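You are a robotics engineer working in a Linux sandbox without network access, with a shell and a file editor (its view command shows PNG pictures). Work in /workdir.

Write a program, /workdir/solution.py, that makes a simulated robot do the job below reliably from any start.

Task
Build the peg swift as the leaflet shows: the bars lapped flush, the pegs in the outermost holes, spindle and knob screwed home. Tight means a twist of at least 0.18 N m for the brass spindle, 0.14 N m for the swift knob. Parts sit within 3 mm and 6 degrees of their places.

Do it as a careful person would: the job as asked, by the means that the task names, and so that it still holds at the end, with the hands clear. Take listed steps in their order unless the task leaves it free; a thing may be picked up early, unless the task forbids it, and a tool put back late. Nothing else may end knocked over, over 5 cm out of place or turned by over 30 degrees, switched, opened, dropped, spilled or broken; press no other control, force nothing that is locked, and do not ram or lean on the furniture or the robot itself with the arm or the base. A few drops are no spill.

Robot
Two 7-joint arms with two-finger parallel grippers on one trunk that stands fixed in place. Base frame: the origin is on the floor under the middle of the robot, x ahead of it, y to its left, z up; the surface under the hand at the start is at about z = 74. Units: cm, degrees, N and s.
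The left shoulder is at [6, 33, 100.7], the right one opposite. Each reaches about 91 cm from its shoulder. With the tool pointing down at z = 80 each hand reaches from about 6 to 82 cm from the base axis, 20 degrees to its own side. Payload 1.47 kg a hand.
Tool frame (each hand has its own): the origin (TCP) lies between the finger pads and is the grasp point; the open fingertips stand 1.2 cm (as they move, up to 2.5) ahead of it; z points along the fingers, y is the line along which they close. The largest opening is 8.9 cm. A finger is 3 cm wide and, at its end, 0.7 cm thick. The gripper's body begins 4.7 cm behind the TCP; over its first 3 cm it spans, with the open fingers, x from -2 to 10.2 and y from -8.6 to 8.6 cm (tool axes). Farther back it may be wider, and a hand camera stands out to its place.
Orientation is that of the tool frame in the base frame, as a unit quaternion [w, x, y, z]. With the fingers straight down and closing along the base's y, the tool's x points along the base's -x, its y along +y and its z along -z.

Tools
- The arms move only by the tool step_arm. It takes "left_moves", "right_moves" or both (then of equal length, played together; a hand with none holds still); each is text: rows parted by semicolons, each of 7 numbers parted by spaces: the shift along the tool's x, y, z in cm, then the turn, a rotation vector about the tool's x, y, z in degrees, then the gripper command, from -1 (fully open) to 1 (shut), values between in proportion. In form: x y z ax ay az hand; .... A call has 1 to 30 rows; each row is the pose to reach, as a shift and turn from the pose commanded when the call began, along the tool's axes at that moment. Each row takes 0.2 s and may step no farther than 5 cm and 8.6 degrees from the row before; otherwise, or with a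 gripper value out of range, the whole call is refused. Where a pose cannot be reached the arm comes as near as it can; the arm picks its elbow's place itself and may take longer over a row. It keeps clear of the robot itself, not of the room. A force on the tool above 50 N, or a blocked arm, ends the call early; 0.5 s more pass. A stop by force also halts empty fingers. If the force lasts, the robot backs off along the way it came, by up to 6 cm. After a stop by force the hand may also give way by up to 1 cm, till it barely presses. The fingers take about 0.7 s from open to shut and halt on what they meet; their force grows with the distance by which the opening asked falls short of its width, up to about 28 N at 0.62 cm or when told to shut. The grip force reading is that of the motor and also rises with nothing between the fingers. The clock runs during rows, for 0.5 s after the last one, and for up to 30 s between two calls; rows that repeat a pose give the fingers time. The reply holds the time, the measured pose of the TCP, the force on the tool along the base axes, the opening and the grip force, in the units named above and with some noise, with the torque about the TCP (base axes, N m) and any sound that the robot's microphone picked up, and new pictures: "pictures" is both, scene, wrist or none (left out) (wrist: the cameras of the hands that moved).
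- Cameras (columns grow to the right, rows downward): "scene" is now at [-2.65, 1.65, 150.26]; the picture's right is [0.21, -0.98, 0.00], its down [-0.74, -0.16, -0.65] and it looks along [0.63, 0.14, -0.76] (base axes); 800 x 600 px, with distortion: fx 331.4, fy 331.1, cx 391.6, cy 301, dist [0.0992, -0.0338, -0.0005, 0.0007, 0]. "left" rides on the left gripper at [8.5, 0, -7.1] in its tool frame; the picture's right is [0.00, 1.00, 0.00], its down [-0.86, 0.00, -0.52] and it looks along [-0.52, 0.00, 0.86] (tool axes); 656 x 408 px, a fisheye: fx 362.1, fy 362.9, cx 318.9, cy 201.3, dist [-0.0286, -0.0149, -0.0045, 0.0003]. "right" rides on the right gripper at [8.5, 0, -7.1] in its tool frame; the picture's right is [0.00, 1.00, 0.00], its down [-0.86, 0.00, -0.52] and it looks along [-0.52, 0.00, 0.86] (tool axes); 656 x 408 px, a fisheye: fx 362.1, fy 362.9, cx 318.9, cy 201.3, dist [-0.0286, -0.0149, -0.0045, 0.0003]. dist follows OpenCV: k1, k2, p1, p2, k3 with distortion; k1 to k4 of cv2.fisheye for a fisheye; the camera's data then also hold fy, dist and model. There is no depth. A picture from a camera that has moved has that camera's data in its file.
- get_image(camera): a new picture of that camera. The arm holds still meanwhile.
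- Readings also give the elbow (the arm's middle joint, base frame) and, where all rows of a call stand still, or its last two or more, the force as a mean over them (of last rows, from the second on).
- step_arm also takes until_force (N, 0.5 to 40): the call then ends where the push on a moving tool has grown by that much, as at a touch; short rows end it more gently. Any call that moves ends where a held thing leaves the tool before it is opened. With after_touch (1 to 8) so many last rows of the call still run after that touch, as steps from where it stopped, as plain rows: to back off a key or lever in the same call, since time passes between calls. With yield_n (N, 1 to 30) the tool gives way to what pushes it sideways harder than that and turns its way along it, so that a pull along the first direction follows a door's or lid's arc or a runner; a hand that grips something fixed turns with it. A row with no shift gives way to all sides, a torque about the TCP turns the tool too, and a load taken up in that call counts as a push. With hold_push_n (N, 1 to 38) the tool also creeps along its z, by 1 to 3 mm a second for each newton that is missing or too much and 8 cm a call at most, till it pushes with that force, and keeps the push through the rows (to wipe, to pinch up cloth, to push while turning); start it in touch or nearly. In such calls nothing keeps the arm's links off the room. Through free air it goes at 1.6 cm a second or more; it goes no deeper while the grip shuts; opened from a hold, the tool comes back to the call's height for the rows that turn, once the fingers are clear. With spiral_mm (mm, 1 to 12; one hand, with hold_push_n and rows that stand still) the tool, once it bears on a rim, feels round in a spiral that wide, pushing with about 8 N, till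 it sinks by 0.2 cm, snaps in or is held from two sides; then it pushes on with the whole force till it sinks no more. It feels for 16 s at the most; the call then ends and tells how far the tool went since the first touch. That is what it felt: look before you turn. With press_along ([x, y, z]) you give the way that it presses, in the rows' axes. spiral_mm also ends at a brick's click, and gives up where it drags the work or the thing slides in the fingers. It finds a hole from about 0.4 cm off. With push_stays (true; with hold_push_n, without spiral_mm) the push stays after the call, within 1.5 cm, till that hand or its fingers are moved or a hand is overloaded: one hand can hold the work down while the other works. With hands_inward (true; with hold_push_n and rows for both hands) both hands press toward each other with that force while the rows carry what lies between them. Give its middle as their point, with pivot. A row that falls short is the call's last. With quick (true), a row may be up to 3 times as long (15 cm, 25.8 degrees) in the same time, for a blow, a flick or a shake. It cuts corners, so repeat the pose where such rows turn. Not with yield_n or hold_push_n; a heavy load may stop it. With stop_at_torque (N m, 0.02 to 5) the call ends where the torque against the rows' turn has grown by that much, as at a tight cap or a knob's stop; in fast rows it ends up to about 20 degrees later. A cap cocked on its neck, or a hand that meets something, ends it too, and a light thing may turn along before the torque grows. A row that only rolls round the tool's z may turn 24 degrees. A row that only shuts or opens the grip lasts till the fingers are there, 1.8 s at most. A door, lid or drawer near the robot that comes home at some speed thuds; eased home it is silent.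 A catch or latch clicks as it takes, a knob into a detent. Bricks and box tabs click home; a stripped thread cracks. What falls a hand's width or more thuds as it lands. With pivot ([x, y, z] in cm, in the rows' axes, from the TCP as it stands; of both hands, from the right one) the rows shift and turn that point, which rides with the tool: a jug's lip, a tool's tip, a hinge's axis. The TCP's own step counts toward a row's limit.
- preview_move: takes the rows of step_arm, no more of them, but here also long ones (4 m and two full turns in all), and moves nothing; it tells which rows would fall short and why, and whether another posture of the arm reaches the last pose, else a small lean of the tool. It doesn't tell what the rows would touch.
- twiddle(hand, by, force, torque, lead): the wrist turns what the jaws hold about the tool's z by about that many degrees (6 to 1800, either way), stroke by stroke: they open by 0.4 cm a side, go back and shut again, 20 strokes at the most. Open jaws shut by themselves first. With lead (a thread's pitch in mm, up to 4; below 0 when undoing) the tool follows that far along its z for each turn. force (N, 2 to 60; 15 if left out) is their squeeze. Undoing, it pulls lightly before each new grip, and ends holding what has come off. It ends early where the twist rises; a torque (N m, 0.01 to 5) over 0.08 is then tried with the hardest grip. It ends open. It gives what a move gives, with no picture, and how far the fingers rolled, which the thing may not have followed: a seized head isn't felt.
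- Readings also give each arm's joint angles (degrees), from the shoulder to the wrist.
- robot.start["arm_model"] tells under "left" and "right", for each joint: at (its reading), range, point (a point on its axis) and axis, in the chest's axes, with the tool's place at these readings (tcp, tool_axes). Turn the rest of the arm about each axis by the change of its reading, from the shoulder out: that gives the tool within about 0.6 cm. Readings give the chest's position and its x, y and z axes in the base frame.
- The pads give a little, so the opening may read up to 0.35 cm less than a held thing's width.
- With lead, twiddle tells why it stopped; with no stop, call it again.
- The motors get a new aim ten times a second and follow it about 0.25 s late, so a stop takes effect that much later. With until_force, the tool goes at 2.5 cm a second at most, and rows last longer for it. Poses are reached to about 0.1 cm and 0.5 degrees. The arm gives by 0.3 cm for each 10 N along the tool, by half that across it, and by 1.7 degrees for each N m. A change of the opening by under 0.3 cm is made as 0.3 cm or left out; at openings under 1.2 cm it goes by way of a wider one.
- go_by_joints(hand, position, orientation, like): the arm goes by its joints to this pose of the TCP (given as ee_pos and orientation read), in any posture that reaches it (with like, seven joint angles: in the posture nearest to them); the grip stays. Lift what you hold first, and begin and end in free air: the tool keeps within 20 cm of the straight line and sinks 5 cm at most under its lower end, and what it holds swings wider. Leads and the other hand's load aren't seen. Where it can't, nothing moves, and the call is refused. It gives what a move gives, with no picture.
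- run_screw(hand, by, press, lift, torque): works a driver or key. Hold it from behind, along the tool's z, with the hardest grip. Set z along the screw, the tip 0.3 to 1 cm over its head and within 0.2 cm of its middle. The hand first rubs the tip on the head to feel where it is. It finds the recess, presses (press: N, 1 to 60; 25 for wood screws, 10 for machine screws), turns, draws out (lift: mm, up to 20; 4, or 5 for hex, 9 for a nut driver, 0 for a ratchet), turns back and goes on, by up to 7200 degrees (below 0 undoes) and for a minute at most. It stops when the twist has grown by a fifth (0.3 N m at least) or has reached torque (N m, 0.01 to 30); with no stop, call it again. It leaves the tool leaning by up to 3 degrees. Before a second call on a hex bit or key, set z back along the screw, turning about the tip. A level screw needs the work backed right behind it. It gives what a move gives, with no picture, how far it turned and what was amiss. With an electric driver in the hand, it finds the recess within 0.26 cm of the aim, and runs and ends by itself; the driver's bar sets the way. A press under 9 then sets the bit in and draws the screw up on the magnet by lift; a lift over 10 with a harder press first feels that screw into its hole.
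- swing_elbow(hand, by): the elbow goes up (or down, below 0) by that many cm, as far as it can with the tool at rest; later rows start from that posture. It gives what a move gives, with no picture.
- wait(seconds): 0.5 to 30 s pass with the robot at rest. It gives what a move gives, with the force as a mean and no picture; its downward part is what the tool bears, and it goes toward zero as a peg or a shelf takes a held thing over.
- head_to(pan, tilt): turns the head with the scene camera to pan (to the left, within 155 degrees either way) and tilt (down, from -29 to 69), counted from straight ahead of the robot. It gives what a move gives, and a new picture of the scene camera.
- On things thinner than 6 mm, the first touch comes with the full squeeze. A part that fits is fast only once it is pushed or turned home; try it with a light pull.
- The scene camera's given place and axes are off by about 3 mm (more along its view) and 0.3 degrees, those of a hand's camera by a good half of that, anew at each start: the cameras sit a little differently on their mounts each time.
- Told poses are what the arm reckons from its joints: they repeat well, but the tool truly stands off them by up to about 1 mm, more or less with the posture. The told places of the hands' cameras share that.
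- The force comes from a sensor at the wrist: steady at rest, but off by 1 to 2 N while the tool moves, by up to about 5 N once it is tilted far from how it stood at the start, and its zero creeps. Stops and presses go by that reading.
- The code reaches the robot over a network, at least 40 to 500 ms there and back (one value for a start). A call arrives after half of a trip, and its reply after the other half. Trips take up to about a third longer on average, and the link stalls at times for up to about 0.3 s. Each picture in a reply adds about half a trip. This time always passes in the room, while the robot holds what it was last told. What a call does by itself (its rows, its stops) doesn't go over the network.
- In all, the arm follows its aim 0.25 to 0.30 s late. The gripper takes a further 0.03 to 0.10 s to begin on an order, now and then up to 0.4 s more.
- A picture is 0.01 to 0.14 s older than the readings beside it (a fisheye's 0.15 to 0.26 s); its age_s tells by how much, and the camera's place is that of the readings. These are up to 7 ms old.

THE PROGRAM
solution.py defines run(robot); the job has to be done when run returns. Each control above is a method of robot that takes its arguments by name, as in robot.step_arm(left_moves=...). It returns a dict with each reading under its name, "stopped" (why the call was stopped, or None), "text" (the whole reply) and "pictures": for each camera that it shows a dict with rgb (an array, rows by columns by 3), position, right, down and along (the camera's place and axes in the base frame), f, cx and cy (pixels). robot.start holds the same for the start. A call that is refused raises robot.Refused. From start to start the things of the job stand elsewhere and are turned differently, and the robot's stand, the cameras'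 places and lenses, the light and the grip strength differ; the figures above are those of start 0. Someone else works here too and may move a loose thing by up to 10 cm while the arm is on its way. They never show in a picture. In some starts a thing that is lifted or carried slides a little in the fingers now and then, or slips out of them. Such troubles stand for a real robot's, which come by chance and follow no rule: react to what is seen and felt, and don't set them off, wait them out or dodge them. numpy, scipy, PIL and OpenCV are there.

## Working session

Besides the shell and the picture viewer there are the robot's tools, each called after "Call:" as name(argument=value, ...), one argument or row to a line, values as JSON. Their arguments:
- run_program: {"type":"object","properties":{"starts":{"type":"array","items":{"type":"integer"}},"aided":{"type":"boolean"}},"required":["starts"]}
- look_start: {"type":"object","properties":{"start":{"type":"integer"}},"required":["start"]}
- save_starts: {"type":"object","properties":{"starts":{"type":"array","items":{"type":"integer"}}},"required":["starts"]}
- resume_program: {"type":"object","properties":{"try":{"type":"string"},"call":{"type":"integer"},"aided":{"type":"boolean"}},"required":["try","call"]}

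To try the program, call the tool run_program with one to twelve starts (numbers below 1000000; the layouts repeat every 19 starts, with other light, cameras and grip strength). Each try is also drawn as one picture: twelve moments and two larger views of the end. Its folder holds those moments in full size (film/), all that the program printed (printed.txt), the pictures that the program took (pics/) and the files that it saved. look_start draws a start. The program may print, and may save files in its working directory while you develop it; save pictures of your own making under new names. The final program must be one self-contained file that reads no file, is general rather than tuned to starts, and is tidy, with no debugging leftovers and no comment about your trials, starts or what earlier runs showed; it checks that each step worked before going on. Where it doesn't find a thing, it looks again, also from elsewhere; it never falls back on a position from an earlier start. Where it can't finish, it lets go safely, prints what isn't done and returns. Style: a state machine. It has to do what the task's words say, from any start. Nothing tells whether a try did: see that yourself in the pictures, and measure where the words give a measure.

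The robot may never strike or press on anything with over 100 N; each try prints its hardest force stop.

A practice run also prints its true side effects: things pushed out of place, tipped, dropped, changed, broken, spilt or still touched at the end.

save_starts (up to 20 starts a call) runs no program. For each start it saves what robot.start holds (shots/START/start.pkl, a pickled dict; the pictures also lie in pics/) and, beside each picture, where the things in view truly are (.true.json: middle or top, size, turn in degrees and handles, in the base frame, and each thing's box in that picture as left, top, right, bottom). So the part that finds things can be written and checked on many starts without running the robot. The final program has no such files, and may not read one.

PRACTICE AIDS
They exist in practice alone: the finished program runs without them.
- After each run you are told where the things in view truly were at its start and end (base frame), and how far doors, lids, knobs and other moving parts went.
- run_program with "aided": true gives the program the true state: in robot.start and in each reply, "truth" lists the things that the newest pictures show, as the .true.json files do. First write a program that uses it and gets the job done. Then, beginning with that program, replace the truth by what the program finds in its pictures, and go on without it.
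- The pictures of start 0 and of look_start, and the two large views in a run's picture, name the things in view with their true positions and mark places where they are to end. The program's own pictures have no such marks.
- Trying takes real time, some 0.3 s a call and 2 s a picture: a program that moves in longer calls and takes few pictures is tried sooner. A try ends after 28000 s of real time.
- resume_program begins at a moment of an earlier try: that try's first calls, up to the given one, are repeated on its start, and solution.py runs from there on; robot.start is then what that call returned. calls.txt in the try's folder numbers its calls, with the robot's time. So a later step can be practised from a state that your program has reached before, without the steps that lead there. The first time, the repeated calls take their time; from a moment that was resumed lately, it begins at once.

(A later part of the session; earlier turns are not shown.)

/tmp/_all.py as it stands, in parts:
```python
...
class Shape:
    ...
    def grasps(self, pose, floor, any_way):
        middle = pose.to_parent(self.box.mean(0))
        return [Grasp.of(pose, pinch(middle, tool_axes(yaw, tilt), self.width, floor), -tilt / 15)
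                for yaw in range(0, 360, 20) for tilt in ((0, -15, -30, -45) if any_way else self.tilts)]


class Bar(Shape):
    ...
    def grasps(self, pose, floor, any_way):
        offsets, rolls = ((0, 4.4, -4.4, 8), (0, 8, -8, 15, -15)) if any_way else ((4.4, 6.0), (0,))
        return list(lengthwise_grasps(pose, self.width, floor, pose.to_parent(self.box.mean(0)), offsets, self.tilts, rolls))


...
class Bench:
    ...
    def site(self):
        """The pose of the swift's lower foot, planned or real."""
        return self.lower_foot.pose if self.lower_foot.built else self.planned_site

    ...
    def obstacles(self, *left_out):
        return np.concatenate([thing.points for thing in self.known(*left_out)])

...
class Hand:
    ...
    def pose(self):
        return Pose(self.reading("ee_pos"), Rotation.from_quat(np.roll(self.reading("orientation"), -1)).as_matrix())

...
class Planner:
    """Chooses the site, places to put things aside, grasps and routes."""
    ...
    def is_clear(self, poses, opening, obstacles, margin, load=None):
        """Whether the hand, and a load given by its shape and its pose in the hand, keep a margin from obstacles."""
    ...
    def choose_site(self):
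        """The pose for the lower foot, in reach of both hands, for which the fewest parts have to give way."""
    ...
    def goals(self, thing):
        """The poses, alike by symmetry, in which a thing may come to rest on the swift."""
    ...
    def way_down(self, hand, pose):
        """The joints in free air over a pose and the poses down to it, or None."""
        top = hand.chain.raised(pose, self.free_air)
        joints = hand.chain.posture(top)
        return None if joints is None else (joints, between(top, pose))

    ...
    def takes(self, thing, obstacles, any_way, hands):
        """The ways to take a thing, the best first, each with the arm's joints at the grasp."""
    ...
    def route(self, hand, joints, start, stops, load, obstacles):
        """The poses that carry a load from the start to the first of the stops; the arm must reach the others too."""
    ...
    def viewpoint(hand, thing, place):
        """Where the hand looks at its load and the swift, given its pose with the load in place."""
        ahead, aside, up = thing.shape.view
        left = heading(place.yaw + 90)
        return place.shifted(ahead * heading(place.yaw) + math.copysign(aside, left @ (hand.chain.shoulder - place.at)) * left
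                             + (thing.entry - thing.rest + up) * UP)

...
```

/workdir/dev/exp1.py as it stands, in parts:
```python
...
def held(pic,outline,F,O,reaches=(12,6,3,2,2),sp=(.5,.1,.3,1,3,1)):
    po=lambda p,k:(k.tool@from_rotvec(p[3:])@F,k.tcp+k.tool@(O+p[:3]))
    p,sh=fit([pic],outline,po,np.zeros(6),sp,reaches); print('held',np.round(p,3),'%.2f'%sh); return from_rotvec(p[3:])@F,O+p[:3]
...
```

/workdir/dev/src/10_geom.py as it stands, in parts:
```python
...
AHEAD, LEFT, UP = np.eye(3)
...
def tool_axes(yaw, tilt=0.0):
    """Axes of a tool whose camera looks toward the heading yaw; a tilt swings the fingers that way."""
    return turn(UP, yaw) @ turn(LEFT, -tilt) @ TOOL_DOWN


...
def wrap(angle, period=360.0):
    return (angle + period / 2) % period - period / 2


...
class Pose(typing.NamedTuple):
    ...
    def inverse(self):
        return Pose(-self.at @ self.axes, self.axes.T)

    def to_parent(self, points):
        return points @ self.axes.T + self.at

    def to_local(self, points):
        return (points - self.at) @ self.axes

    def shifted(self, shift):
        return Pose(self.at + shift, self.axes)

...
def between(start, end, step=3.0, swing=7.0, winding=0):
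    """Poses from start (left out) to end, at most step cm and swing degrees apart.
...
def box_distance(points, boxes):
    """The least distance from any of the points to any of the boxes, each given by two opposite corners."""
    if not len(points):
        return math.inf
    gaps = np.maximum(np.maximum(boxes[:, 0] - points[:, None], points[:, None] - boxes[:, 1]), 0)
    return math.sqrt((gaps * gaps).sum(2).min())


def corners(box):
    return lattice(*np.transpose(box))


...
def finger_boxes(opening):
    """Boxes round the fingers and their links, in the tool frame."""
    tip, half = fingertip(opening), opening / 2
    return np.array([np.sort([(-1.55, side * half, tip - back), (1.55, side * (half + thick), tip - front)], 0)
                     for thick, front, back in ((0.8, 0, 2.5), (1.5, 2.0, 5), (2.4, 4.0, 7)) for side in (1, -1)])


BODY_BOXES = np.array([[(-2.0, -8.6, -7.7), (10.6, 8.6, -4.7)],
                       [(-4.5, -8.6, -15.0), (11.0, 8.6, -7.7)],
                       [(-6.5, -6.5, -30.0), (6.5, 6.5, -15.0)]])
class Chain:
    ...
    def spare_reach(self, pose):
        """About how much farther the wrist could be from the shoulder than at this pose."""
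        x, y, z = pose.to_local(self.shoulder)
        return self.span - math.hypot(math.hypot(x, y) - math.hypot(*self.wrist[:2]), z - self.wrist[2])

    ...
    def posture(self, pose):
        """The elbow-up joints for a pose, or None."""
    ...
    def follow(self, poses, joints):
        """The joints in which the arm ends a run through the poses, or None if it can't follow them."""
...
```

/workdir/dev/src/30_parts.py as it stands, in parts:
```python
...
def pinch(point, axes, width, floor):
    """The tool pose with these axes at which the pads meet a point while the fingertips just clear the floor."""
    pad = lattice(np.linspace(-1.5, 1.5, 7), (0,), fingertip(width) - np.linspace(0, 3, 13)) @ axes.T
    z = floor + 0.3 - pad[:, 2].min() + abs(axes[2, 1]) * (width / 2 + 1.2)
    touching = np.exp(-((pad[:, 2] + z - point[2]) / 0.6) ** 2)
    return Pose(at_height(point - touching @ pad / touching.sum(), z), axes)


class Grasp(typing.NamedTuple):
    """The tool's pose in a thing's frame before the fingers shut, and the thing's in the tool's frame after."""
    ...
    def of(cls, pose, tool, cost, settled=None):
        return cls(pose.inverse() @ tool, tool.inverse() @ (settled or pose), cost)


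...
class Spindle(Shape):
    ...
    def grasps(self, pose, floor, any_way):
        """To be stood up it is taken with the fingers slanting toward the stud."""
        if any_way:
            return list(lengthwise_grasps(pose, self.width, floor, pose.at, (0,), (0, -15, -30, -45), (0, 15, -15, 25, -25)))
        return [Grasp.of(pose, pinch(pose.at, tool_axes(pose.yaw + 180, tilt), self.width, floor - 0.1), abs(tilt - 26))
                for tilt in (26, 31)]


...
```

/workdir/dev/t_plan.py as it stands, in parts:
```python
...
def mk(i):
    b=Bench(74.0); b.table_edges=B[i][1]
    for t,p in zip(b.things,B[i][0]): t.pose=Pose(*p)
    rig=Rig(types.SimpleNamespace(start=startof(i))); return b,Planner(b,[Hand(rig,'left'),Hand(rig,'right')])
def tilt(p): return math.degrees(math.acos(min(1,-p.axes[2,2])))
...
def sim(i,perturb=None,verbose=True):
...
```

```bash
cd /workdir && cat dev/devlog.py dev/lg.py dev/cam.py dev/t_survey.py; cat dev/exp1.py | head -150; ls runs shots
```

```text
# ---- development only
import pickle as _pk
class Logged:
    def __init__(s,robot):
        s._r=robot; s.start=robot.start; s.Refused=robot.Refused; s.log=[]; s.n=0
    def __getattr__(s,name):
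        f=getattr(s._r,name)
        def call(**kw):
            try: o=f(**kw)
            except s.Refused as e:
                s.log.append((name,kw,{'refused':str(e)})); raise
            s.n+=1
            s.log.append((name,kw,{k:v for k,v in o.items() if k!='pictures'}))
            return o
        return call
    def dump(s):
        _pk.dump(({k:v for k,v in s.start.items() if k!='pictures'},s.log),open('log.pkl','wb'))
import pickle,sys,numpy as np
np.set_printoptions(precision=2,suppress=True,linewidth=200)
st,log=pickle.load(open(sys.argv[1]+'/log.pkl','rb'))
a=int(sys.argv[2]) if len(sys.argv)>2 else 0; b=int(sys.argv[3]) if len(sys.argv)>3 else 10**6
n=0
for name,kw,o in log:
    if 'refused' not in o: n+=1
    if not a<=n<=b: continue
    h='left' if 'left_moves' in kw or kw.get('hand')=='left' or kw.get('camera')=='left' else 'right'
    opt={k:v for k,v in kw.items() if not k.endswith('moves') and k not in('orientation','like')}
    rows=len(kw.get(h+'_moves','').split(';'))
    if 'refused' in o: print(n,name,'REFUSED',o['refused'][:200]); continue
    if h+'_ee_pos' not in o: print(n,name,opt); continue
    print(n,name[:4],h[0],rows,opt,'t%.1f'%o['clock'],np.array(o[h+'_ee_pos']),np.array(o[h+'_contact_force']),np.array(o[h+'_moment']),o[h+'_grip_width'],o[h+'_grasp_force'],(o['stopped'] or '')[:70],o.get('sound',''))
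import numpy as np, cv2, json, pickle
def rays(P,uv):
    uv=np.asarray(uv,float).reshape(-1,1,2)
    K=np.array([[P['f'],0,P['cx']],[0,P.get('fy',P['f']),P['cy']],[0,0,1]])
    if P['model']=='fisheye': n=cv2.fisheye.undistortPoints(uv,K,np.array(P['dist'],float)).reshape(-1,2)
    else: n=cv2.undistortPoints(uv,K,np.array(P['dist'],float)).reshape(-1,2)
    return n[:,:1]*np.array(P['right'])+n[:,1:]*np.array(P['down'])+np.array(P['along'])
def onz(P,uv,z):
    r=rays(P,uv); c=np.array(P['position']); return c+r*((z-c[2])/r[:,2:])
def load(path):
    P=json.load(open(path+'.json')); P['rgb']=cv2.imread(path+'.png')[...,::-1].copy(); return P
def tri(obs):
    A=np.zeros((3,3)); b=np.zeros(3)
    for P,uv in obs:
        r=rays(P,[uv])[0]; r/=np.linalg.norm(r); M=np.eye(3)-np.outer(r,r); A+=M; b+=M@np.array(P['position'])
    return np.linalg.solve(A,b)
def proj(P,X):
    X=np.asarray(X,float); d=X-np.array(P['position'])
    x=d@np.array(P['right']); y=d@np.array(P['down']); z=d@np.array(P['along']); k=P['dist']
    if P['model']=='fisheye':
        r=np.hypot(x,y)+1e-12; t=np.arctan2(r,z); t2=t*t
        s=t*(1+t2*(k[0]+t2*(k[1]+t2*(k[2]+t2*k[3]))))/r; u=x*s; v=y*s
    else:
        a=x/z; b=y/z; r2=a*a+b*b; s=1+r2*(k[0]+r2*(k[1]+r2*k[4]))
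        u=a*s+2*k[2]*a*b+k[3]*(r2+2*a*a); v=b*s+k[2]*(r2+2*b*b)+2*k[3]*a*b
    return np.stack([P['cx']+P['f']*u,P['cy']+P.get('fy',P['f'])*v],-1)
def top(P,z,xr,yr,res,grid=0):
    xs=np.arange(xr[1],xr[0],-res); ys=np.arange(yr[1],yr[0],-res)
    X=np.stack(list(np.meshgrid(xs,ys,indexing='ij'))+[np.full((len(xs),len(ys)),float(z))],-1)
    uv=proj(P,X).astype(np.float32)
    im=cv2.remap(P['rgb'],uv[...,0],uv[...,1],cv2.INTER_CUBIC)
    if grid:
        for x in np.arange(np.ceil(xr[0]/grid)*grid,xr[1],grid):
            r=int(round((xr[1]-x)/res)); im[r:r+1,::4]=(255,255,0); cv2.putText(im,'%g'%x,(0,r),0,.4,(255,255,255))
        for y in np.arange(np.ceil(yr[0]/grid)*grid,yr[1],grid):
            c=int(round((yr[1]-y)/res)); im[::4,c:c+1]=(255,255,0); cv2.putText(im,'%g'%y,(c,12),0,.4,(255,255,255))
    return im
def save(path,im): cv2.imwrite(path,im[...,::-1])
def pk(path): return pickle.load(open(path,'rb'))[0]
def mont(ims,cols,path,labels=None):
    h=max(i.shape[0] for i in ims); w=max(i.shape[1] for i in ims); rows=(len(ims)+cols-1)//cols
    M=np.zeros((rows*h,cols*w,3),np.uint8)
    for k,i in enumerate(ims):
        i=np.ascontiguousarray(i).copy()
        if labels: cv2.putText(i,str(labels[k]),(4,16),0,.55,(255,255,0),1)
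        M[(k//cols)*h:(k//cols)*h+i.shape[0],(k%cols)*w:(k%cols)*w+i.shape[1]]=i
    save(path,M)
exec(open('/workdir/dev/env.py').read())
ims=[];B={}
om=TopView.match; S=[]
def m(self,*a):
    r=om(self,*a); S.append(r[0]); return r
TopView.match=m
for i in (map(int,sys.argv[1:]) if sys.argv[1:] else range(19)):
    pic=scene(i); b=Bench(74.0); t=time.time(); S.clear(); b.survey(pic); v=TopView(pic,75)
    print(i,'%.1fs'%(time.time()-t),[t.name for t in b.things if t.pose is None],np.array(S),'notch',np.array([v.notch_score(t.shape,t.pose) for t in b.feet+b.arms if t.pose]),'peg',np.array([v.peg_score(p.pose.at) for p in b.pegs if p.pose]))
    ims.append(overlay(pic,b)); B[i]=([t.pose and tuple(t.pose) for t in b.things],b.table_edges)
if len(B)==19: pickle.dump(B,open('/workdir/dev/benches.pkl','wb'))
mont(ims[:10],2,'/tmp/a.png',list(B)[:10])
if ims[10:]: mont(ims[10:],2,'/tmp/b.png',list(B)[10:])
def Rq(R): return list(np.roll(Rotation.from_matrix(R).as_quat(),1))
def snap(h,name):
    h.play([h.pose])
    P=h.rig.robot.get_image(camera=h.name)['pictures'][h.name]
    _pk.dump((P,dict(tcp=h.tcp,tool=h.tool,opening=h.opening,joints=h.joints)),open(name+'.pkl','wb'))
def park(rig,h):
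    rig.call('go_by_joints',hand=h.name,position=[26,56*h.side,100],orientation=Rq(tool_axes(130*h.side)),like=[-50,-40,0,145,0,70,-100])
def go(h,p,yaw,tilt=0,extra=0):
    s=h.play(between(h.pose,(np.array(p,float),tool_axes(yaw,tilt)),4,7,extra))
    if s: print('STOP',s)
    e=np.linalg.norm(h.tcp-p)
    if e>.3: print('short',p,yaw,tilt,e,h.joints)
def lying(pics,outline,pos,yaw,reaches=(16,8,4,2,2),zs=.15):
    p,sh=fit(pics,outline,lambda p,_:(turn(UP,p[3]),p[:3]),[*pos,yaw],[1,1,zs,4],reaches); print('lying',np.round(p,3),'%.2f'%sh); return p[:3],p[3]
def held(pic,outline,F,O,reaches=(12,6,3,2,2),sp=(.5,.1,.3,1,3,1)):
    po=lambda p,k:(k.tool@from_rotvec(p[3:])@F,k.tcp+k.tool@(O+p[:3]))
    p,sh=fit([pic],outline,po,np.zeros(6),sp,reaches); print('held',np.round(p,3),'%.2f'%sh); return from_rotvec(p[3:])@F,O+p[:3]
def look(h,name=None):
    h.play([h.pose])
    P=h.rig.robot.get_image(camera=h.name)['pictures'][h.name]
    if name: _pk.dump((P,dict(tcp=h.tcp,tool=h.tool,opening=h.opening,joints=h.joints)),open(name+'.pkl','wb'))
    return Picture(P,h)
def calib(h,bar,pos,yaw,at,yaws):
    pics=[]
    for y in yaws:
        go(h,at,y); pics.append(look(h))
    pos,yaw=lying(pics,bar.outline,pos,yaw)
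    def posed(p,pic):
        pic.remount(p[4:]); return turn(UP,p[3]),p[:3]
    p,sh=fit(pics,bar.outline,posed,[*pos,yaw]+[0]*6,[1,1,1,3]+[.2]*6,(6,3,2,2)); print('calib',np.round(p,3),sh); h.mount=p[4:]
def exact(h,p,R,n=3):
    for i in range(n):
        s=h.play(between(h.pose,(p,R),2,5)+[(p,R)])
        e=h.tcp-p; a=np.linalg.norm(rotvec(h.tool@R.T))
        if np.linalg.norm(e)<.03 and a<.15: break
    print('exact',i,np.round(e,2),'%.2f'%a,s)
def F(h): return np.round(h.reading('contact_force'),1),np.round(h.reading('moment'),2)
def down(h,d,f,step=.1):
    z=h.tcp; s=h.glide(h.tcp-d*UP,step=step,until_force=f); print('down',np.round(h.tcp-z,2),h.tcp,F(h),(s or '')[:60],h.rig.readings.get('sound'))
def plan(h,goals,cruise=95):
    for p,R in goals:
        p=np.array(p,float)
        for ex in (0,360,-360):
            a=(at_height(h.tcp,max(h.tcp[2],cruise)),h.tool); b=(at_height(p,max(p[2],cruise)),R)
            poses=between(h.pose,a,3,7)+between(a,b,3.5,7,ex)+between(b,(p,R),3,7)
            q=h.chain.follow(poses,h.joints)
            if q is not None:
                s=h.play(poses); print('plan',p,'yaw %.0f'%(bearing(R[:,1])-90),ex,q.round(),h.joints,s); return p,R
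    raise Exception('no plan')
def servo(h,pt,target,R,tol=.04):
    for i in range(6):
        e=target-(h.tcp+h.tool@pt)
        if i and np.linalg.norm(e)<tol: break
        if i==0: g=(target-R@pt,R); h.play(between(h.pose,g,2,5)+[g])
        else: g=(h.tcp+.7*e,h.tool); h.play([g,g])
    print('servo',i,np.round(target-(h.tcp+h.tool@pt),2),np.round(rotvec(h.tool@R.T),2))
BRASS=(.4,.3,-.7)
def barrel(eye): return lathe_outline([(1.45,-1.5),(1.45,1.5)],eye,BRASS)
def cross(eye):
    T=turn(UP,90); o=UPPER_FOOT.edges(T.T@eye); o[:,:3]=o[:,:3]@T.T
    return np.concatenate([LOWER_FOOT.edges(eye),o])
def setup(robot):
    robot=Logged(robot); rig=Rig(robot); np.set_printoptions(suppress=True,precision=3)
    rig.left.mount=np.array([0.182,-0.008,-0.072,-0.088,0.112,-0.005]); rig.right.mount=np.array([0.206,-0.115,0.433,-0.266,-0.156,-0.173])
    return robot,rig,rig.left,rig.right
def unmask(pic):
    m=np.zeros(pic.rgb.shape[:2],np.float32); m[2:-2,2:-2]=1; pic.clear=m; return pic
def sp_held(eye,d=(1.45,5.24,.3,1.475)):
    rim=round_edge((0,0,1.5),d[0],YELLOWER,60)
    e=unit(eye*(1,1,0)); rim=rim[rim[:,2]@e>-.85]
    tip=round_edge((0,0,d[1]),d[2],ANY_CHANGE,24)
    far=round_edge((0,0,-1.5),d[3],ANY_CHANGE,60); far=far[far[:,2]@e>.7]
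    return np.concatenate([rim,tip,far])
def gbj(h,p,R,like):
    o=h.rig.call('go_by_joints',hand=h.name,position=[float(v) for v in p],orientation=Rq(R),like=like); print('gbj',h.joints,o['stopped'])
def tw(h,**kw):
    t=h.rig.readings['clock']; o=h.rig.call('twiddle',hand=h.name,**kw)
    print('twiddle',kw,'%.1fs'%(o['clock']-t),h.tcp,'yaw %.0f'%(bearing(h.tool[:,1])-90),h.opening,{k:v for k,v in o.items() if not k.startswith(('left','right','chest','head','text','pict','clock'))})
    print([l for l in o['text'].split('\n') if not l.startswith(('left_','right_','chest','head','clock'))])
def sp_stand(eye): return round_edge((0,0,1.5),1.45,ANY_CHANGE,60)
def sp_z(pic,base,z):
    p,sh=fit([pic],sp_stand,lambda p,_:(np.eye(3),p),np.array(base)+z*UP,[.03,.03,.3],(8,4,2,2)); print('spindle',np.round(p-base,3),'%.2f'%sh)
def roll(h,deg,per,**kw):
    p,T=h.pose; n=max(1,int(abs(deg)/per)); y0=bearing(h.tool[:,1])
    s=h.play([(p,T@turn(UP,deg*(i+1)/n)) for i in range(n)]+[(p,T@turn(UP,deg))]*kw.pop('stay',0),**kw)
    print('roll',deg,'got %.1f'%wrap(y0-bearing(h.tool[:,1])),h.tcp,F(h),'%.2f'%h.opening,(s or '')[:90],h.rig.readings.pop('sound',''),'%.0f'%h.rig.readings['clock']); return s
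def washer(eye): return np.concatenate([round_edge((0,0,1.0),1.85,ANY_CHANGE,60),round_edge((0,0,1.0),.51,BRIGHTER,24,hole=True)])
KN=[(1.54,0),(1.54,1.35),(1.23,1.8),(.7,1.95)]
def knob(eye): return lathe_outline(KN,eye,DARKER)
def rnd(pics,o,pos,sp=(1,1,.05),reaches=(16,8,4,2,2)):
    p,sh=fit(pics,o,lambda p,_:(np.eye(3),p),pos,sp,reaches); print('round',np.round(p,3),'%.2f'%sh); return p
def carry_arm(L,bar,pos,yaw,base,byaw,tyaw,z,name):
    L.grip=grip_for(5.6)
    plan(L,[(np.array(pos)+4.4*heading(yaw)+12*UP,tool_axes(yaw))],92)
    pos,yaw=lying([look(L)],bar.outline,pos,yaw)
    T=tool_axes(yaw); p=pos+4.4*heading(yaw)+2.65*UP
    servo(L,np.zeros(3),p+3*UP,T,.1); servo(L,np.zeros(3),p,T,.1); L.set_grip(1); print(L.opening,F(L))
    Fh,Oh=L.tool.T@turn(UP,yaw),L.tool.T@(pos-L.tcp)
    L.glide(L.tcp+11*UP); rig=L.rig; rig.call('wait',seconds=1); print('weight',L.reading('mean force'))
    T=turn(UP,tyaw)@Fh.T
    plan(L,[(base+11*UP+5*heading(tyaw+90)-T@Oh,T)],88)
    pic=look(L,name+'0'); base,byaw=lying([pic],cross,base,byaw,(4,2,2)); 
    Fh,Oh=held(pic,bar.outline,Fh,Oh,(4,2,2),(.2,.1,.1,.1,.5,.1))
    T=turn(UP,tyaw)@Fh.T
    hole=Oh+Fh[:,2]*(0 if bar.notch_up else .9)
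    servo(L,hole,base+9.2*UP,T); look(L,name+'1')
    down(L,3.6,3); print('bottom',L.tcp+L.tool@Oh-base); look(L,name+'2')
    L.set_grip(grip_for(5.6)); look(L,name+'3'); L.glide(L.tcp+9*UP); pic=look(L,name+'4')
    lying([pic],bar.outline,base+6.15*UP,tyaw,zs=.5)
    return base,byaw
def txt(rig): print([l for l in rig.readings['text'].split('\n') if not l.startswith(('left_','right_','chest','head','clock'))])
def armholes(eye):
    T=turn(UP,90); o=UPPER_ARM.holes(None); o[:,:3]=o[:,:3]@T.T
    return np.concatenate([LOWER_ARM.holes(None),o])
def armyaw(pic,base):
    best=[]
    for y in np.arange(0,90,1.):
        T=turn(UP,y); pts=np.array([(s*x,0,7.95) for x in (11,15,19) for s in (1,-1)]+[(0,s*x,7.95) for x in (11,15,19) for s in (1,-1)])@T.T+base
        a=pic.project(pts); ok=pic.shows(a)
        ring=np.mean([pic.sample(pic.project(pts+d))[:,0] for d in ((1,0,0),(-1,0,0),(0,1,0),(0,-1,0))],0)
        best.append(((ring-pic.sample(a)[:,0])*ok).sum())
    y=float(np.argmax(best))
    p,sh=fit([pic],armholes,lambda p,_:(turn(UP,p[3]),p[:3]),[*(base+6.17*UP),y],[.2,.2,.1,2],(4,2,2)); print('arms',np.round(p-[*base,0],2),'%.2f'%sh); return p[3]
REDDER=(.7,-.6,-.4)
def peg(eye):
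    e=unit(eye*(1,1,0)); a=bearing(eye); out=[]; D=math.hypot(eye[0],eye[1])
    if D>2.5:
        for side in (1,-1):
            rad=heading(a+side*math.degrees(math.acos(min(.66/D,1))))
            out.append(straight_edge(.66*rad+1.6*UP,.66*rad+6*UP,rad,REDDER,.3))
        r=round_edge(0*UP,.78,REDDER,24); out.append(r[r[:,2]@e>.2])
    r=round_edge(8.42*UP,1.03,REDDER,40); out.append(r[r[:,2]@e<-.05])
    r=round_edge(8.92*UP,.6,ANY_CHANGE,24); out.append(r[r[:,2]@e>-.3])
    return np.concatenate(out)
def both(rig,dl,dr,n=3,stay=3,**kw):
    f=lambda h,d:';'.join('0 0 %.3f 0 0 0 %.3f'%(d*min(k+1,n)/n,h.grip) for k in range(n+stay))
    o=rig.call('step_arm',left_moves=f(rig.left,dl),right_moves=f(rig.right,dr),**kw)
    print('both',rig.left.tcp,rig.right.tcp,rig.left.reading('mean force'),rig.right.reading('mean force'),o['stopped'],o.get('sound'),[l for l in o['text'].split('\n') if not l.startswith(('left_','right_','chest','head','clock'))])
runs:
001_start0
003_start0
004_start0
005_start0
006_start0
006_start1
006_start2
006_start3
006_start4
006_start5
006_start6
006_start7
006_start8
006_start9
007_start10
007_start11
007_start12
007_start13
007_start14
007_start15
007_start16
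007_start17
007_start18
008_start8
009_start8
010_start8
011_start8
012_start8
013_start8
014_start8
015_start8
016_start8
017_start8
018_start8
019_start8
020_start8
021_start8
022_start8
023_start8
024_start8
025_start8

shots:
0
1
10
11
12
13
14
15
16
17
18
2
3
4
5
6
7
8
9
```

View /workdir/start0/pics/000_scene.png

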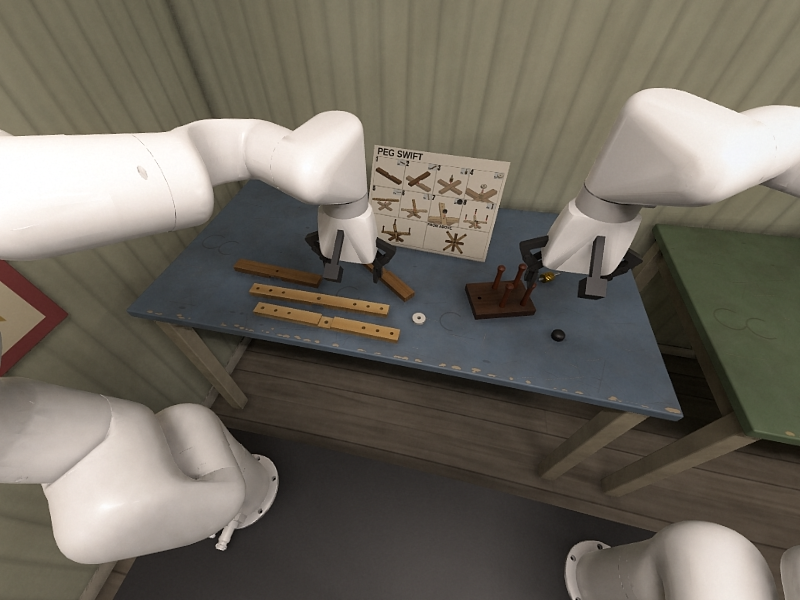

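```bash
cd /workdir && cat > /tmp/d1.py <<'EOF'
__name__='x'
exec(open('/workdir/dev/t_plan.py').read())
for i in (8,0):
    b,P=mk(i)
    b.planned_site=P.choose_site()
    for th in b.feet:
        th.pose=P.goals(th)[0]; th.built=True
    th=b.spindle
    print('site',b.site.at,b.site.yaw,'spindle',th.pose.at,th.pose.yaw)
    obs=b.obstacles(th)
    for g in th.shape.grasps(th.pose,74,False): print('grasp',g.held.at,(th.pose@g.tool).at)
    tk=list(P.takes(th,obs,False,P.hands)); print(len(tk))
    for tr,j in tk[:2]:
        hand=tr.hand; held=tr.grasp.held; start=th.pose@tr.grasp.tool
        print(hand.name,j,start.yaw)
        for goal in P.goals(th):
            place=goal@held.inverse(); over=place.shifted((th.entry-th.rest)*UP)
            stops=[P.viewpoint(hand,th,place),over,place]
            fb=finger_boxes(4.1); body=np.concatenate([corners(x) for x in BODY_BOXES]); near=place.to_local(obs)
            print('%.0f'%wrap(place.yaw),'tilt %.0f'%tilt(place),'spare %.1f'%min(map(hand.chain.spare_reach,stops)),'fing %.2f body %.2f z %.1f'%(box_distance(near,fb),box_distance(near,BODY_BOXES),place.to_parent(body)[:,2].min()-74), hand.chain.posture(place), P.route(hand,j,start,stops,(th.shape,held),obs) is not None)
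EOF
python /tmp/d1.py
```

```text
site [55.  -2.5 74. ] 45.0 spindle [ 71.06 -12.17  75.45] -144.0
grasp [0.2  0.   1.71] [ 70.6  -12.51  77.07]
grasp [ 0.33 -0.    1.71] [ 70.57 -12.52  77.08]
2
right [  9.82  42.68   8.32  99.8   14.77  13.9  145.15] 36.0
-180 tilt 64 spare 29.0 fing 0.00 body 1.76 z 3.9 None True
-160 tilt 64 spare 30.2 fing 0.07 body 1.75 z 3.9 [ 89.32  66.25 -52.75 138.71   6.12 -55.44  55.47] False
-140 tilt 64 spare 29.9 fing 0.00 body 1.75 z 3.9 [-12.14  56.95  40.72 138.06  -6.64 -61.19 -38.27] False
-120 tilt 64 spare 29.6 fing 0.04 body 1.75 z 3.9 None False
-100 tilt 64 spare 25.0 fing 0.04 body 1.75 z 3.9 [ -18.05   39.83   36.22  119.4    86.93   37.6  -151.06] False
-80 tilt 64 spare 17.7 fing 0.04 body 1.75 z 3.9 [ -11.74   45.35   26.74  105.5    60.24   54.92 -138.17] False
-60 tilt 64 spare 9.5 fing 0.04 body 0.00 z 3.9 [  -4.19   55.53   19.93   83.49   43.98   75.69 -133.31] False
-40 tilt 64 spare 1.7 fing 0.00 body 1.04 z 3.9 [   4.75   73.46   16.04   47.71   33.58  101.34 -130.83] False
-20 tilt 64 spare -5.4 fing 0.07 body 1.75 z 3.9 None False
0 tilt 64 spare -11.6 fing 0.00 body 1.76 z 3.9 None False
20 tilt 64 spare -15.4 fing 0.07 body 1.75 z 3.9 None False
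40 tilt 64 spare -15.8 fing 0.00 body 1.75 z 3.9 None False
60 tilt 64 spare -12.6 fing 0.04 body 1.75 z 3.9 None False
80 tilt 64 spare -6.8 fing 0.04 body 1.75 z 3.9 None False
100 tilt 64 spare 0.3 fing 0.04 body 1.75 z 3.9 None False
120 tilt 64 spare 8.0 fing 0.04 body 1.75 z 3.9 [ 66.4   58.05 -18.89  78.24 -41.71  80.03 132.86] True
140 tilt 64 spare 16.2 fing 0.00 body 1.75 z 3.9 [ 74.21  46.93 -25.25 101.93 -56.51  58.64 136.8 ] True
160 tilt 64 spare 23.7 fing 0.07 body 1.75 z 3.9 [ 80.63  40.41 -34.1  117.46 -80.9   40.58 147.69] True
right [  9.82  42.68   8.32  99.8   14.77  13.9  145.15] 36.0
-180 tilt 64 spare 29.0 fing 0.00 body 1.76 z 3.9 None True
-160 tilt 64 spare 30.2 fing 0.07 body 1.75 z 3.9 [ 89.32  66.25 -52.75 138.71   6.12 -55.44  55.47] False
-140 tilt 64 spare 29.9 fing 0.00 body 1.75 z 3.9 [-12.14  56.95  40.72 138.06  -6.64 -61.19 -38.27] False
-120 tilt 64 spare 29.6 fing 0.04 body 1.75 z 3.9 None False
-100 tilt 64 spare 25.0 fing 0.04 body 1.75 z 3.9 [ -18.05   39.83   36.22  119.4    86.93   37.6  -151.06] False
-80 tilt 64 spare 17.7 fing 0.04 body 1.75 z 3.9 [ -11.74   45.35   26.74  105.5    60.24   54.92 -138.17] False
-60 tilt 64 spare 9.5 fing 0.04 body 0.00 z 3.9 [  -4.19   55.53   19.93   83.49   43.98   75.69 -133.31] False
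-40 tilt 64 spare 1.7 fing 0.00 body 1.04 z 3.9 [   4.75   73.46   16.04   47.71   33.58  101.34 -130.83] False
-20 tilt 64 spare -5.4 fing 0.07 body 1.75 z 3.9 None False
0 tilt 64 spare -11.6 fing 0.00 body 1.76 z 3.9 None False
20 tilt 64 spare -15.4 fing 0.07 body 1.75 z 3.9 None False
40 tilt 64 spare -15.8 fing 0.00 body 1.75 z 3.9 None False
60 tilt 64 spare -12.6 fing 0.04 body 1.75 z 3.9 None False
80 tilt 64 spare -6.8 fing 0.04 body 1.75 z 3.9 None False
100 tilt 64 spare 0.3 fing 0.04 body 1.75 z 3.9 None False
120 tilt 64 spare 8.0 fing 0.04 body 1.75 z 3.9 [ 66.4   58.05 -18.89  78.24 -41.71  80.03 132.86] True
140 tilt 64 spare 16.2 fing 0.00 body 1.75 z 3.9 [ 74.21  46.93 -25.25 101.93 -56.51  58.64 136.8 ] True
160 tilt 64 spare 23.7 fing 0.07 body 1.75 z 3.9 [ 80.63  40.41 -34.1  117.46 -80.9   40.58 147.69] True
site [59.5  8.  74. ] 15.000000000000014 spindle [ 79.51 -29.81  75.45] -55.99999999999999
grasp [0.2  0.   1.71] [ 79.83 -30.29  77.07]
grasp [ 0.33 -0.    1.71] [ 79.84 -30.31  77.08]
0
```

```bash
cd /workdir && python - <<'EOF'
import re
p='dev/src/30_parts.py'; s=open(p).read()
s=s.replace("""        return [Grasp.of(pose, pinch(pose.at, tool_axes(pose.yaw + 180, tilt), self.width, floor - 0.1), abs(tilt - 26))
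                for tilt in (26, 31)]""","""        point = pose.to_parent(0.4 * UP)
        return [Grasp.of(pose, pinch(point, tool_axes(pose.yaw + 180, tilt), self.width, floor - 0.1), abs(tilt - 26))
                for tilt in (26, 31)]""")
open(p,'w').write(s)
EOF
timeout 560 python dev/t_plan.py 0 8
```

```text
0 ok site [59.5  8. ] 15 shifts ['washer', 'upper arm', 'spindle'] 2s max 1
  SHIFT washer:l y160 t0 o2.0>(54,-2) y160 n7
  SHIFT upper arm:l y-90 t0 o2.0>(56,58) y-90 n12
  lower foot:l y-128 t0 o2.0>(60,8) y-165 n10
  upper foot:l y-92 t0 o2.0>(60,8) y105 n28
  SHIFT spindle:r y124 t15 o2.0>(66,-40) y124 n10
  spindle:r y124 t26 o2.0>(60,8) y-180 n22
  washer:l y140 t0 o2.0>(60,8) y160 n9
  lower arm:l y89 t0 o2.0>(60,8) y160 n17
  upper arm:l y-90 t0 o2.0>(60,8) y-110 n23
  knob:r y160 t0 o2.0>(60,8) y-140 n17
  peg 1:r y-160 t0 o2.0>(53,-10) y-160 n9
  peg 2:r y-160 t0 o2.0>(53,-10) y-160 n10
  peg 3:r y-160 t0 o2.0>(53,-10) y-160 n11
  peg 4:r y-160 t0 o2.0>(53,-10) y-160 n12
8 ok site [55.  -2.5] 45 shifts ['upper arm'] 2s max 1
  SHIFT upper arm:l y-90 t0 o2.0>(56,44) y-90 n7
  lower foot:l y-176 t0 o2.0>(55,-2) y-135 n10
  upper foot:l y-88 t0 o2.0>(55,-2) y135 n24
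  spindle:r y36 t26 o2.0>(55,-2) y-180 n31
  washer:r y-160 t0 o2.0>(55,-2) y-160 n11
  lower arm:l y-89 t0 o2.0>(55,-2) y-110 n18
  upper arm:l y-90 t0 o2.0>(55,-2) y160 n22
  knob:r y-40 t0 o2.0>(55,-2) y-140 n20
  peg 1:r y-180 t0 o2.0>(49,-20) y-160 n15
  peg 2:r y-180 t0 o2.0>(49,-20) y-160 n14
  peg 3:r y-180 t0 o2.0>(49,-20) y-160 n16
  peg 4:r y-180 t15 o2.0>(49,-20) y-160 n16
```

```bash
cd /workdir && timeout 560 python dev/t_plan.py
```

```text
0 ok site [59.5  8. ] 15 shifts ['washer', 'upper arm', 'spindle'] 2s max 1
1 ok site [55.   6.5] -165 shifts ['lower arm', 'upper arm', 'knob', 'lower foot'] 4s max 1
2 ok site [56.5  2. ] -180 shifts ['upper arm', 'knob'] 2s max 1
3 ok site [55.  2.] 45 shifts ['lower arm', 'upper arm', 'spindle'] 3s max 1
4 ok site [58.   3.5] 45 shifts ['upper arm', 'knob', 'upper foot', 'spindle'] 3s max 1
5 ok site [61.  -2.5] 30 shifts ['upper arm'] 1s max 1
6 FAIL NOPLAN knob site [59.5  2. ] 45 shifts ['spindle', 'lower arm', 'upper arm', 'upper foot'] 3s max 1
7 ok site [55.  8.] -135 shifts ['upper foot', 'lower arm', 'upper arm'] 3s max 1
8 ok site [55.  -2.5] 45 shifts ['upper arm'] 2s max 1
9 ok site [55. 14.] -180 shifts ['upper arm', 'knob', 'spindle'] 2s max 1
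10 ok site [56.5 12.5] -180 shifts ['upper arm', 'knob'] 2s max 1
11 ok site [58.  2.] -135 shifts ['lower arm', 'upper arm'] 2s max 1
12 ok site [52. -7.] 45 shifts ['spindle', 'knob', 'spindle'] 3s max 1
13 ok site [58.   0.5] 15 shifts ['upper arm', 'spindle', 'knob'] 2s max 1
14 ok site [59.5  0.5] 15 shifts ['upper arm', 'knob', 'spindle'] 3s max 1
15 ok site [58.  8.] 0 shifts ['upper arm', 'spindle', 'knob'] 2s max 1
16 ok site [55.   3.5] -165 shifts ['spindle', 'upper arm', 'knob'] 3s max 1
17 ok site [58.   0.5] 0 shifts ['upper arm', 'knob', 'spindle', 'washer'] 3s max 1
18 ok site [61. -1.] 30 shifts ['upper arm', 'spindle', 'knob'] 2s max 1
```

View /tmp/a.png

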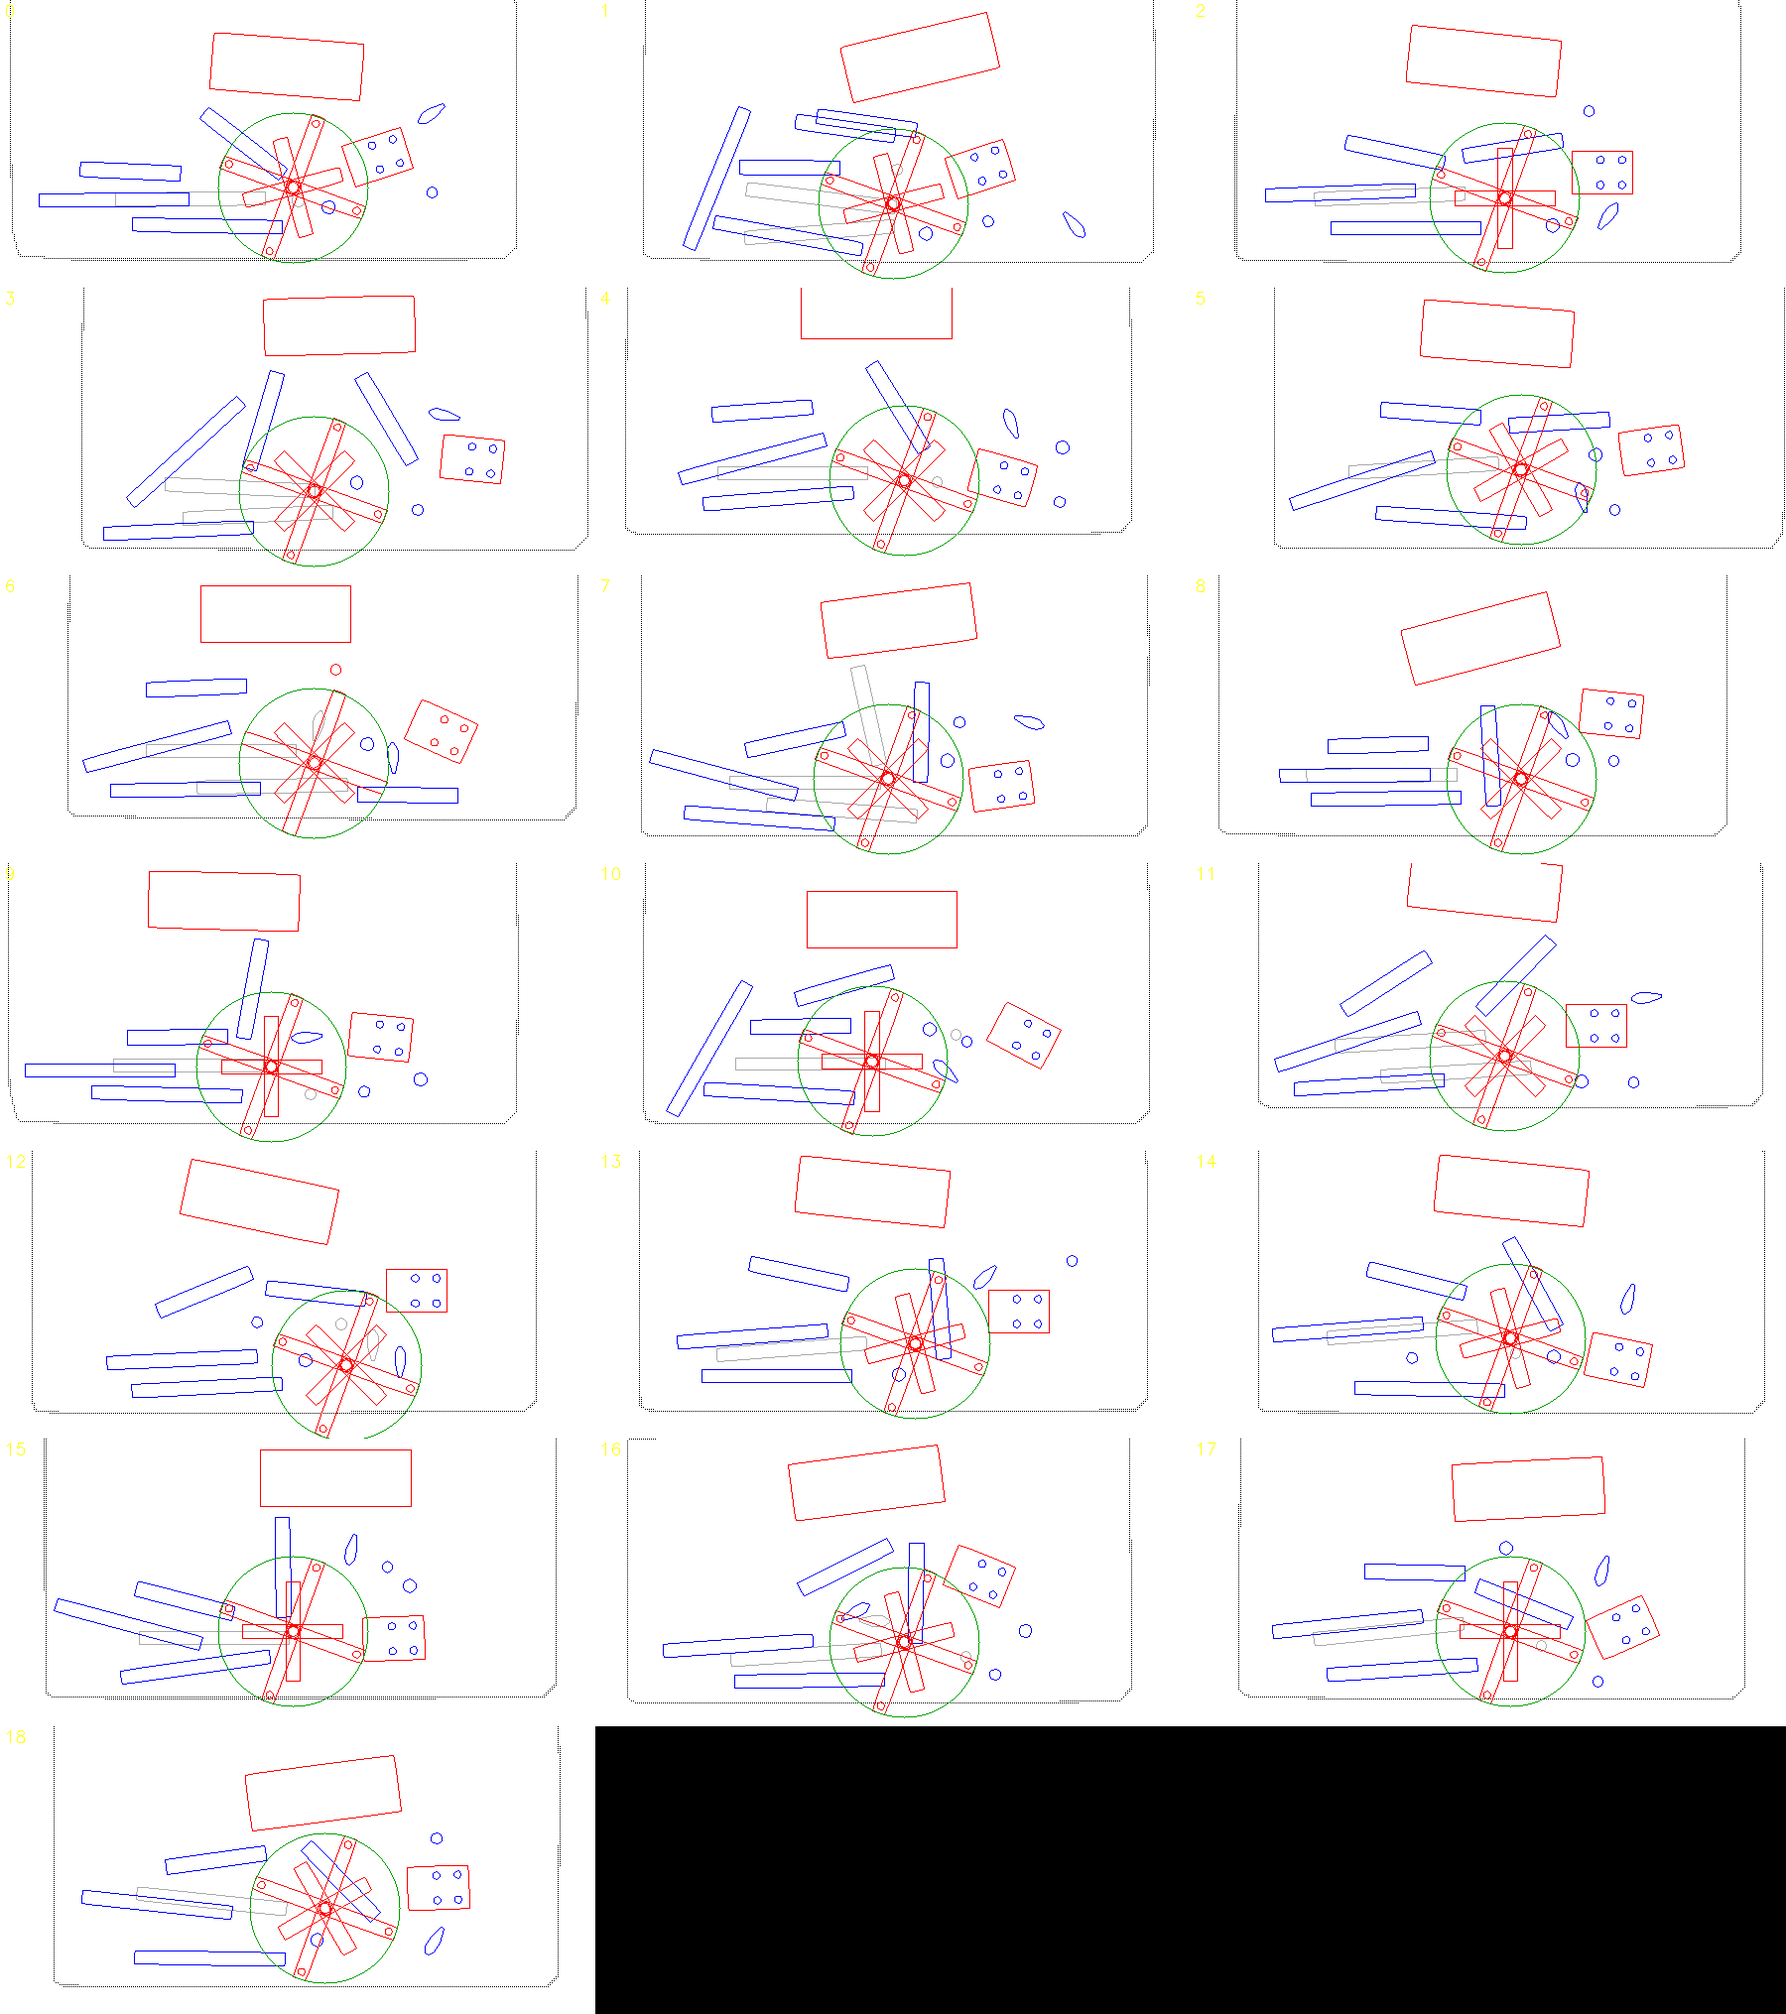

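```bash
cd /workdir && cat > /tmp/d2.py <<'EOF'
__name__='x'
exec(open('/workdir/dev/t_plan.py').read())
b,P=mk(6); b.planned_site=P.choose_site()
th=b.knob; print(th.pose.at, b.leaflet.pose.at)
obs=b.obstacles(th)
for hand in P.hands:
  for g in th.shape.grasps(th.pose,74,True):
    tool=th.pose@g.tool; sp=hand.chain.spare_reach(tool.shifted(2.5*UP))
    if sp<-1: continue
    hover, above = P.hover(hand, tool), tool.shifted(2.5 * UP)
    last = between(hover, above) + between(above, tool)
    way=P.way_down(hand,hover)
    print(hand.name,'%.0f t%.0f sp %.1f'%(wrap(tool.yaw),tilt(tool),sp),P.is_clear(last,5.1,obs,.4),way is not None, way and P.is_clear(way[1],5.1,obs,1.0), way and hand.chain.follow(way[1]+last,way[0]))
print(len(list(P.takes(th,obs,True,P.hands))))
EOF
python /tmp/d2.py; python dev/t_plan.py 6
```

```text
[85.53 -4.   74.  ] [93.25 12.75 74.  ]
left 140 t45 sp -0.5 True True True None
left 160 t45 sp -0.1 True True True None
right 160 t45 sp -0.5 True True True None
right -180 t45 sp 2.2 True True True [ 29.11  75.04 -16.55  50.17 -18.71  16.06  46.74]
right -160 t30 sp -0.5 True True True None
right -160 t45 sp 3.0 True True True [20.07 72.6  -0.04 55.97 -0.03  6.44  0.1 ]
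right -140 t45 sp 2.2 True True True [ 11.    75.    16.54  50.24  18.65  15.98 -46.6 ]
right -120 t45 sp -0.5 True True True None
6
6 FAIL NOPLAN knob site [59.5  2. ] 45 shifts ['spindle', 'lower arm', 'upper arm', 'upper foot'] 3s max 1
  SHIFT spindle:r y168 t15 o2.0>(62,-20) y-177 n12
  SHIFT lower arm:l y91 t0 o2.0>(52,38) y91 n13
  SHIFT upper arm:l y90 t0 o2.0>(64,46) y105 n11
  lower foot:r y-90 t0 o2.0>(60,2) y-135 n15
  SHIFT upper foot:l y92 t8 o2.0>(76,36) y108 n7
  upper foot:l y108 t0 o2.0>(60,2) y135 n19
  spindle:r y3 t26 o2.0>(60,2) y-120 n26
  washer:r y-160 t0 o2.0>(60,2) y-140 n10
  lower arm:l y-89 t0 o2.0>(60,2) y-110 n18
  upper arm:l y105 t0 o2.0>(60,2) y160 n21
NOPLAN knob
```

```bash
cd /workdir && cat > /tmp/d2.py <<'EOF'
__name__='x'
exec(open('/workdir/dev/t_plan.py').read())
oa=Planner.aside
def aside(self,thing):
    r=oa(self,thing)
    if r is None:
        obs=self.bench.obstacles(thing)
        tk=list(self.takes(thing,obs,True,self.hands)); print('takes',len(tk))
        for g in thing.shape.grasps(thing.pose,74,True):
            tool=thing.pose@g.tool; hand=self.hands[1]; sp=hand.chain.spare_reach(tool.shifted(2.5*UP))
            if sp<1: continue
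            hover, above = self.hover(hand, tool), tool.shifted(2.5 * UP)
            last = between(hover, above) + between(above, tool)
            way=self.way_down(hand,hover)
            print(hand.name,'%.0f t%.0f sp %.1f'%(wrap(tool.yaw),tilt(tool),sp),self.is_clear(last,5.1,obs,.4),way is not None, way and self.is_clear(way[1],5.1,obs,1.0), way and hand.chain.follow(way[1]+last,way[0]))
    return r
Planner.aside=aside
sim(6,verbose=False)
EOF
python /tmp/d2.py
```

```text
takes 0
right -180 t45 sp 2.2 False True True [ 29.11  75.04 -16.55  50.17 -18.71  16.06  46.74]
right -160 t45 sp 3.0 False True True [20.07 72.6  -0.04 55.97 -0.03  6.44  0.1 ]
right -140 t45 sp 2.2 False True True [ 11.    75.    16.54  50.24  18.65  15.98 -46.6 ]
6 FAIL NOPLAN knob site [59.5  2. ] 45 shifts ['spindle', 'lower arm', 'upper arm', 'upper foot'] 3s max 1
```

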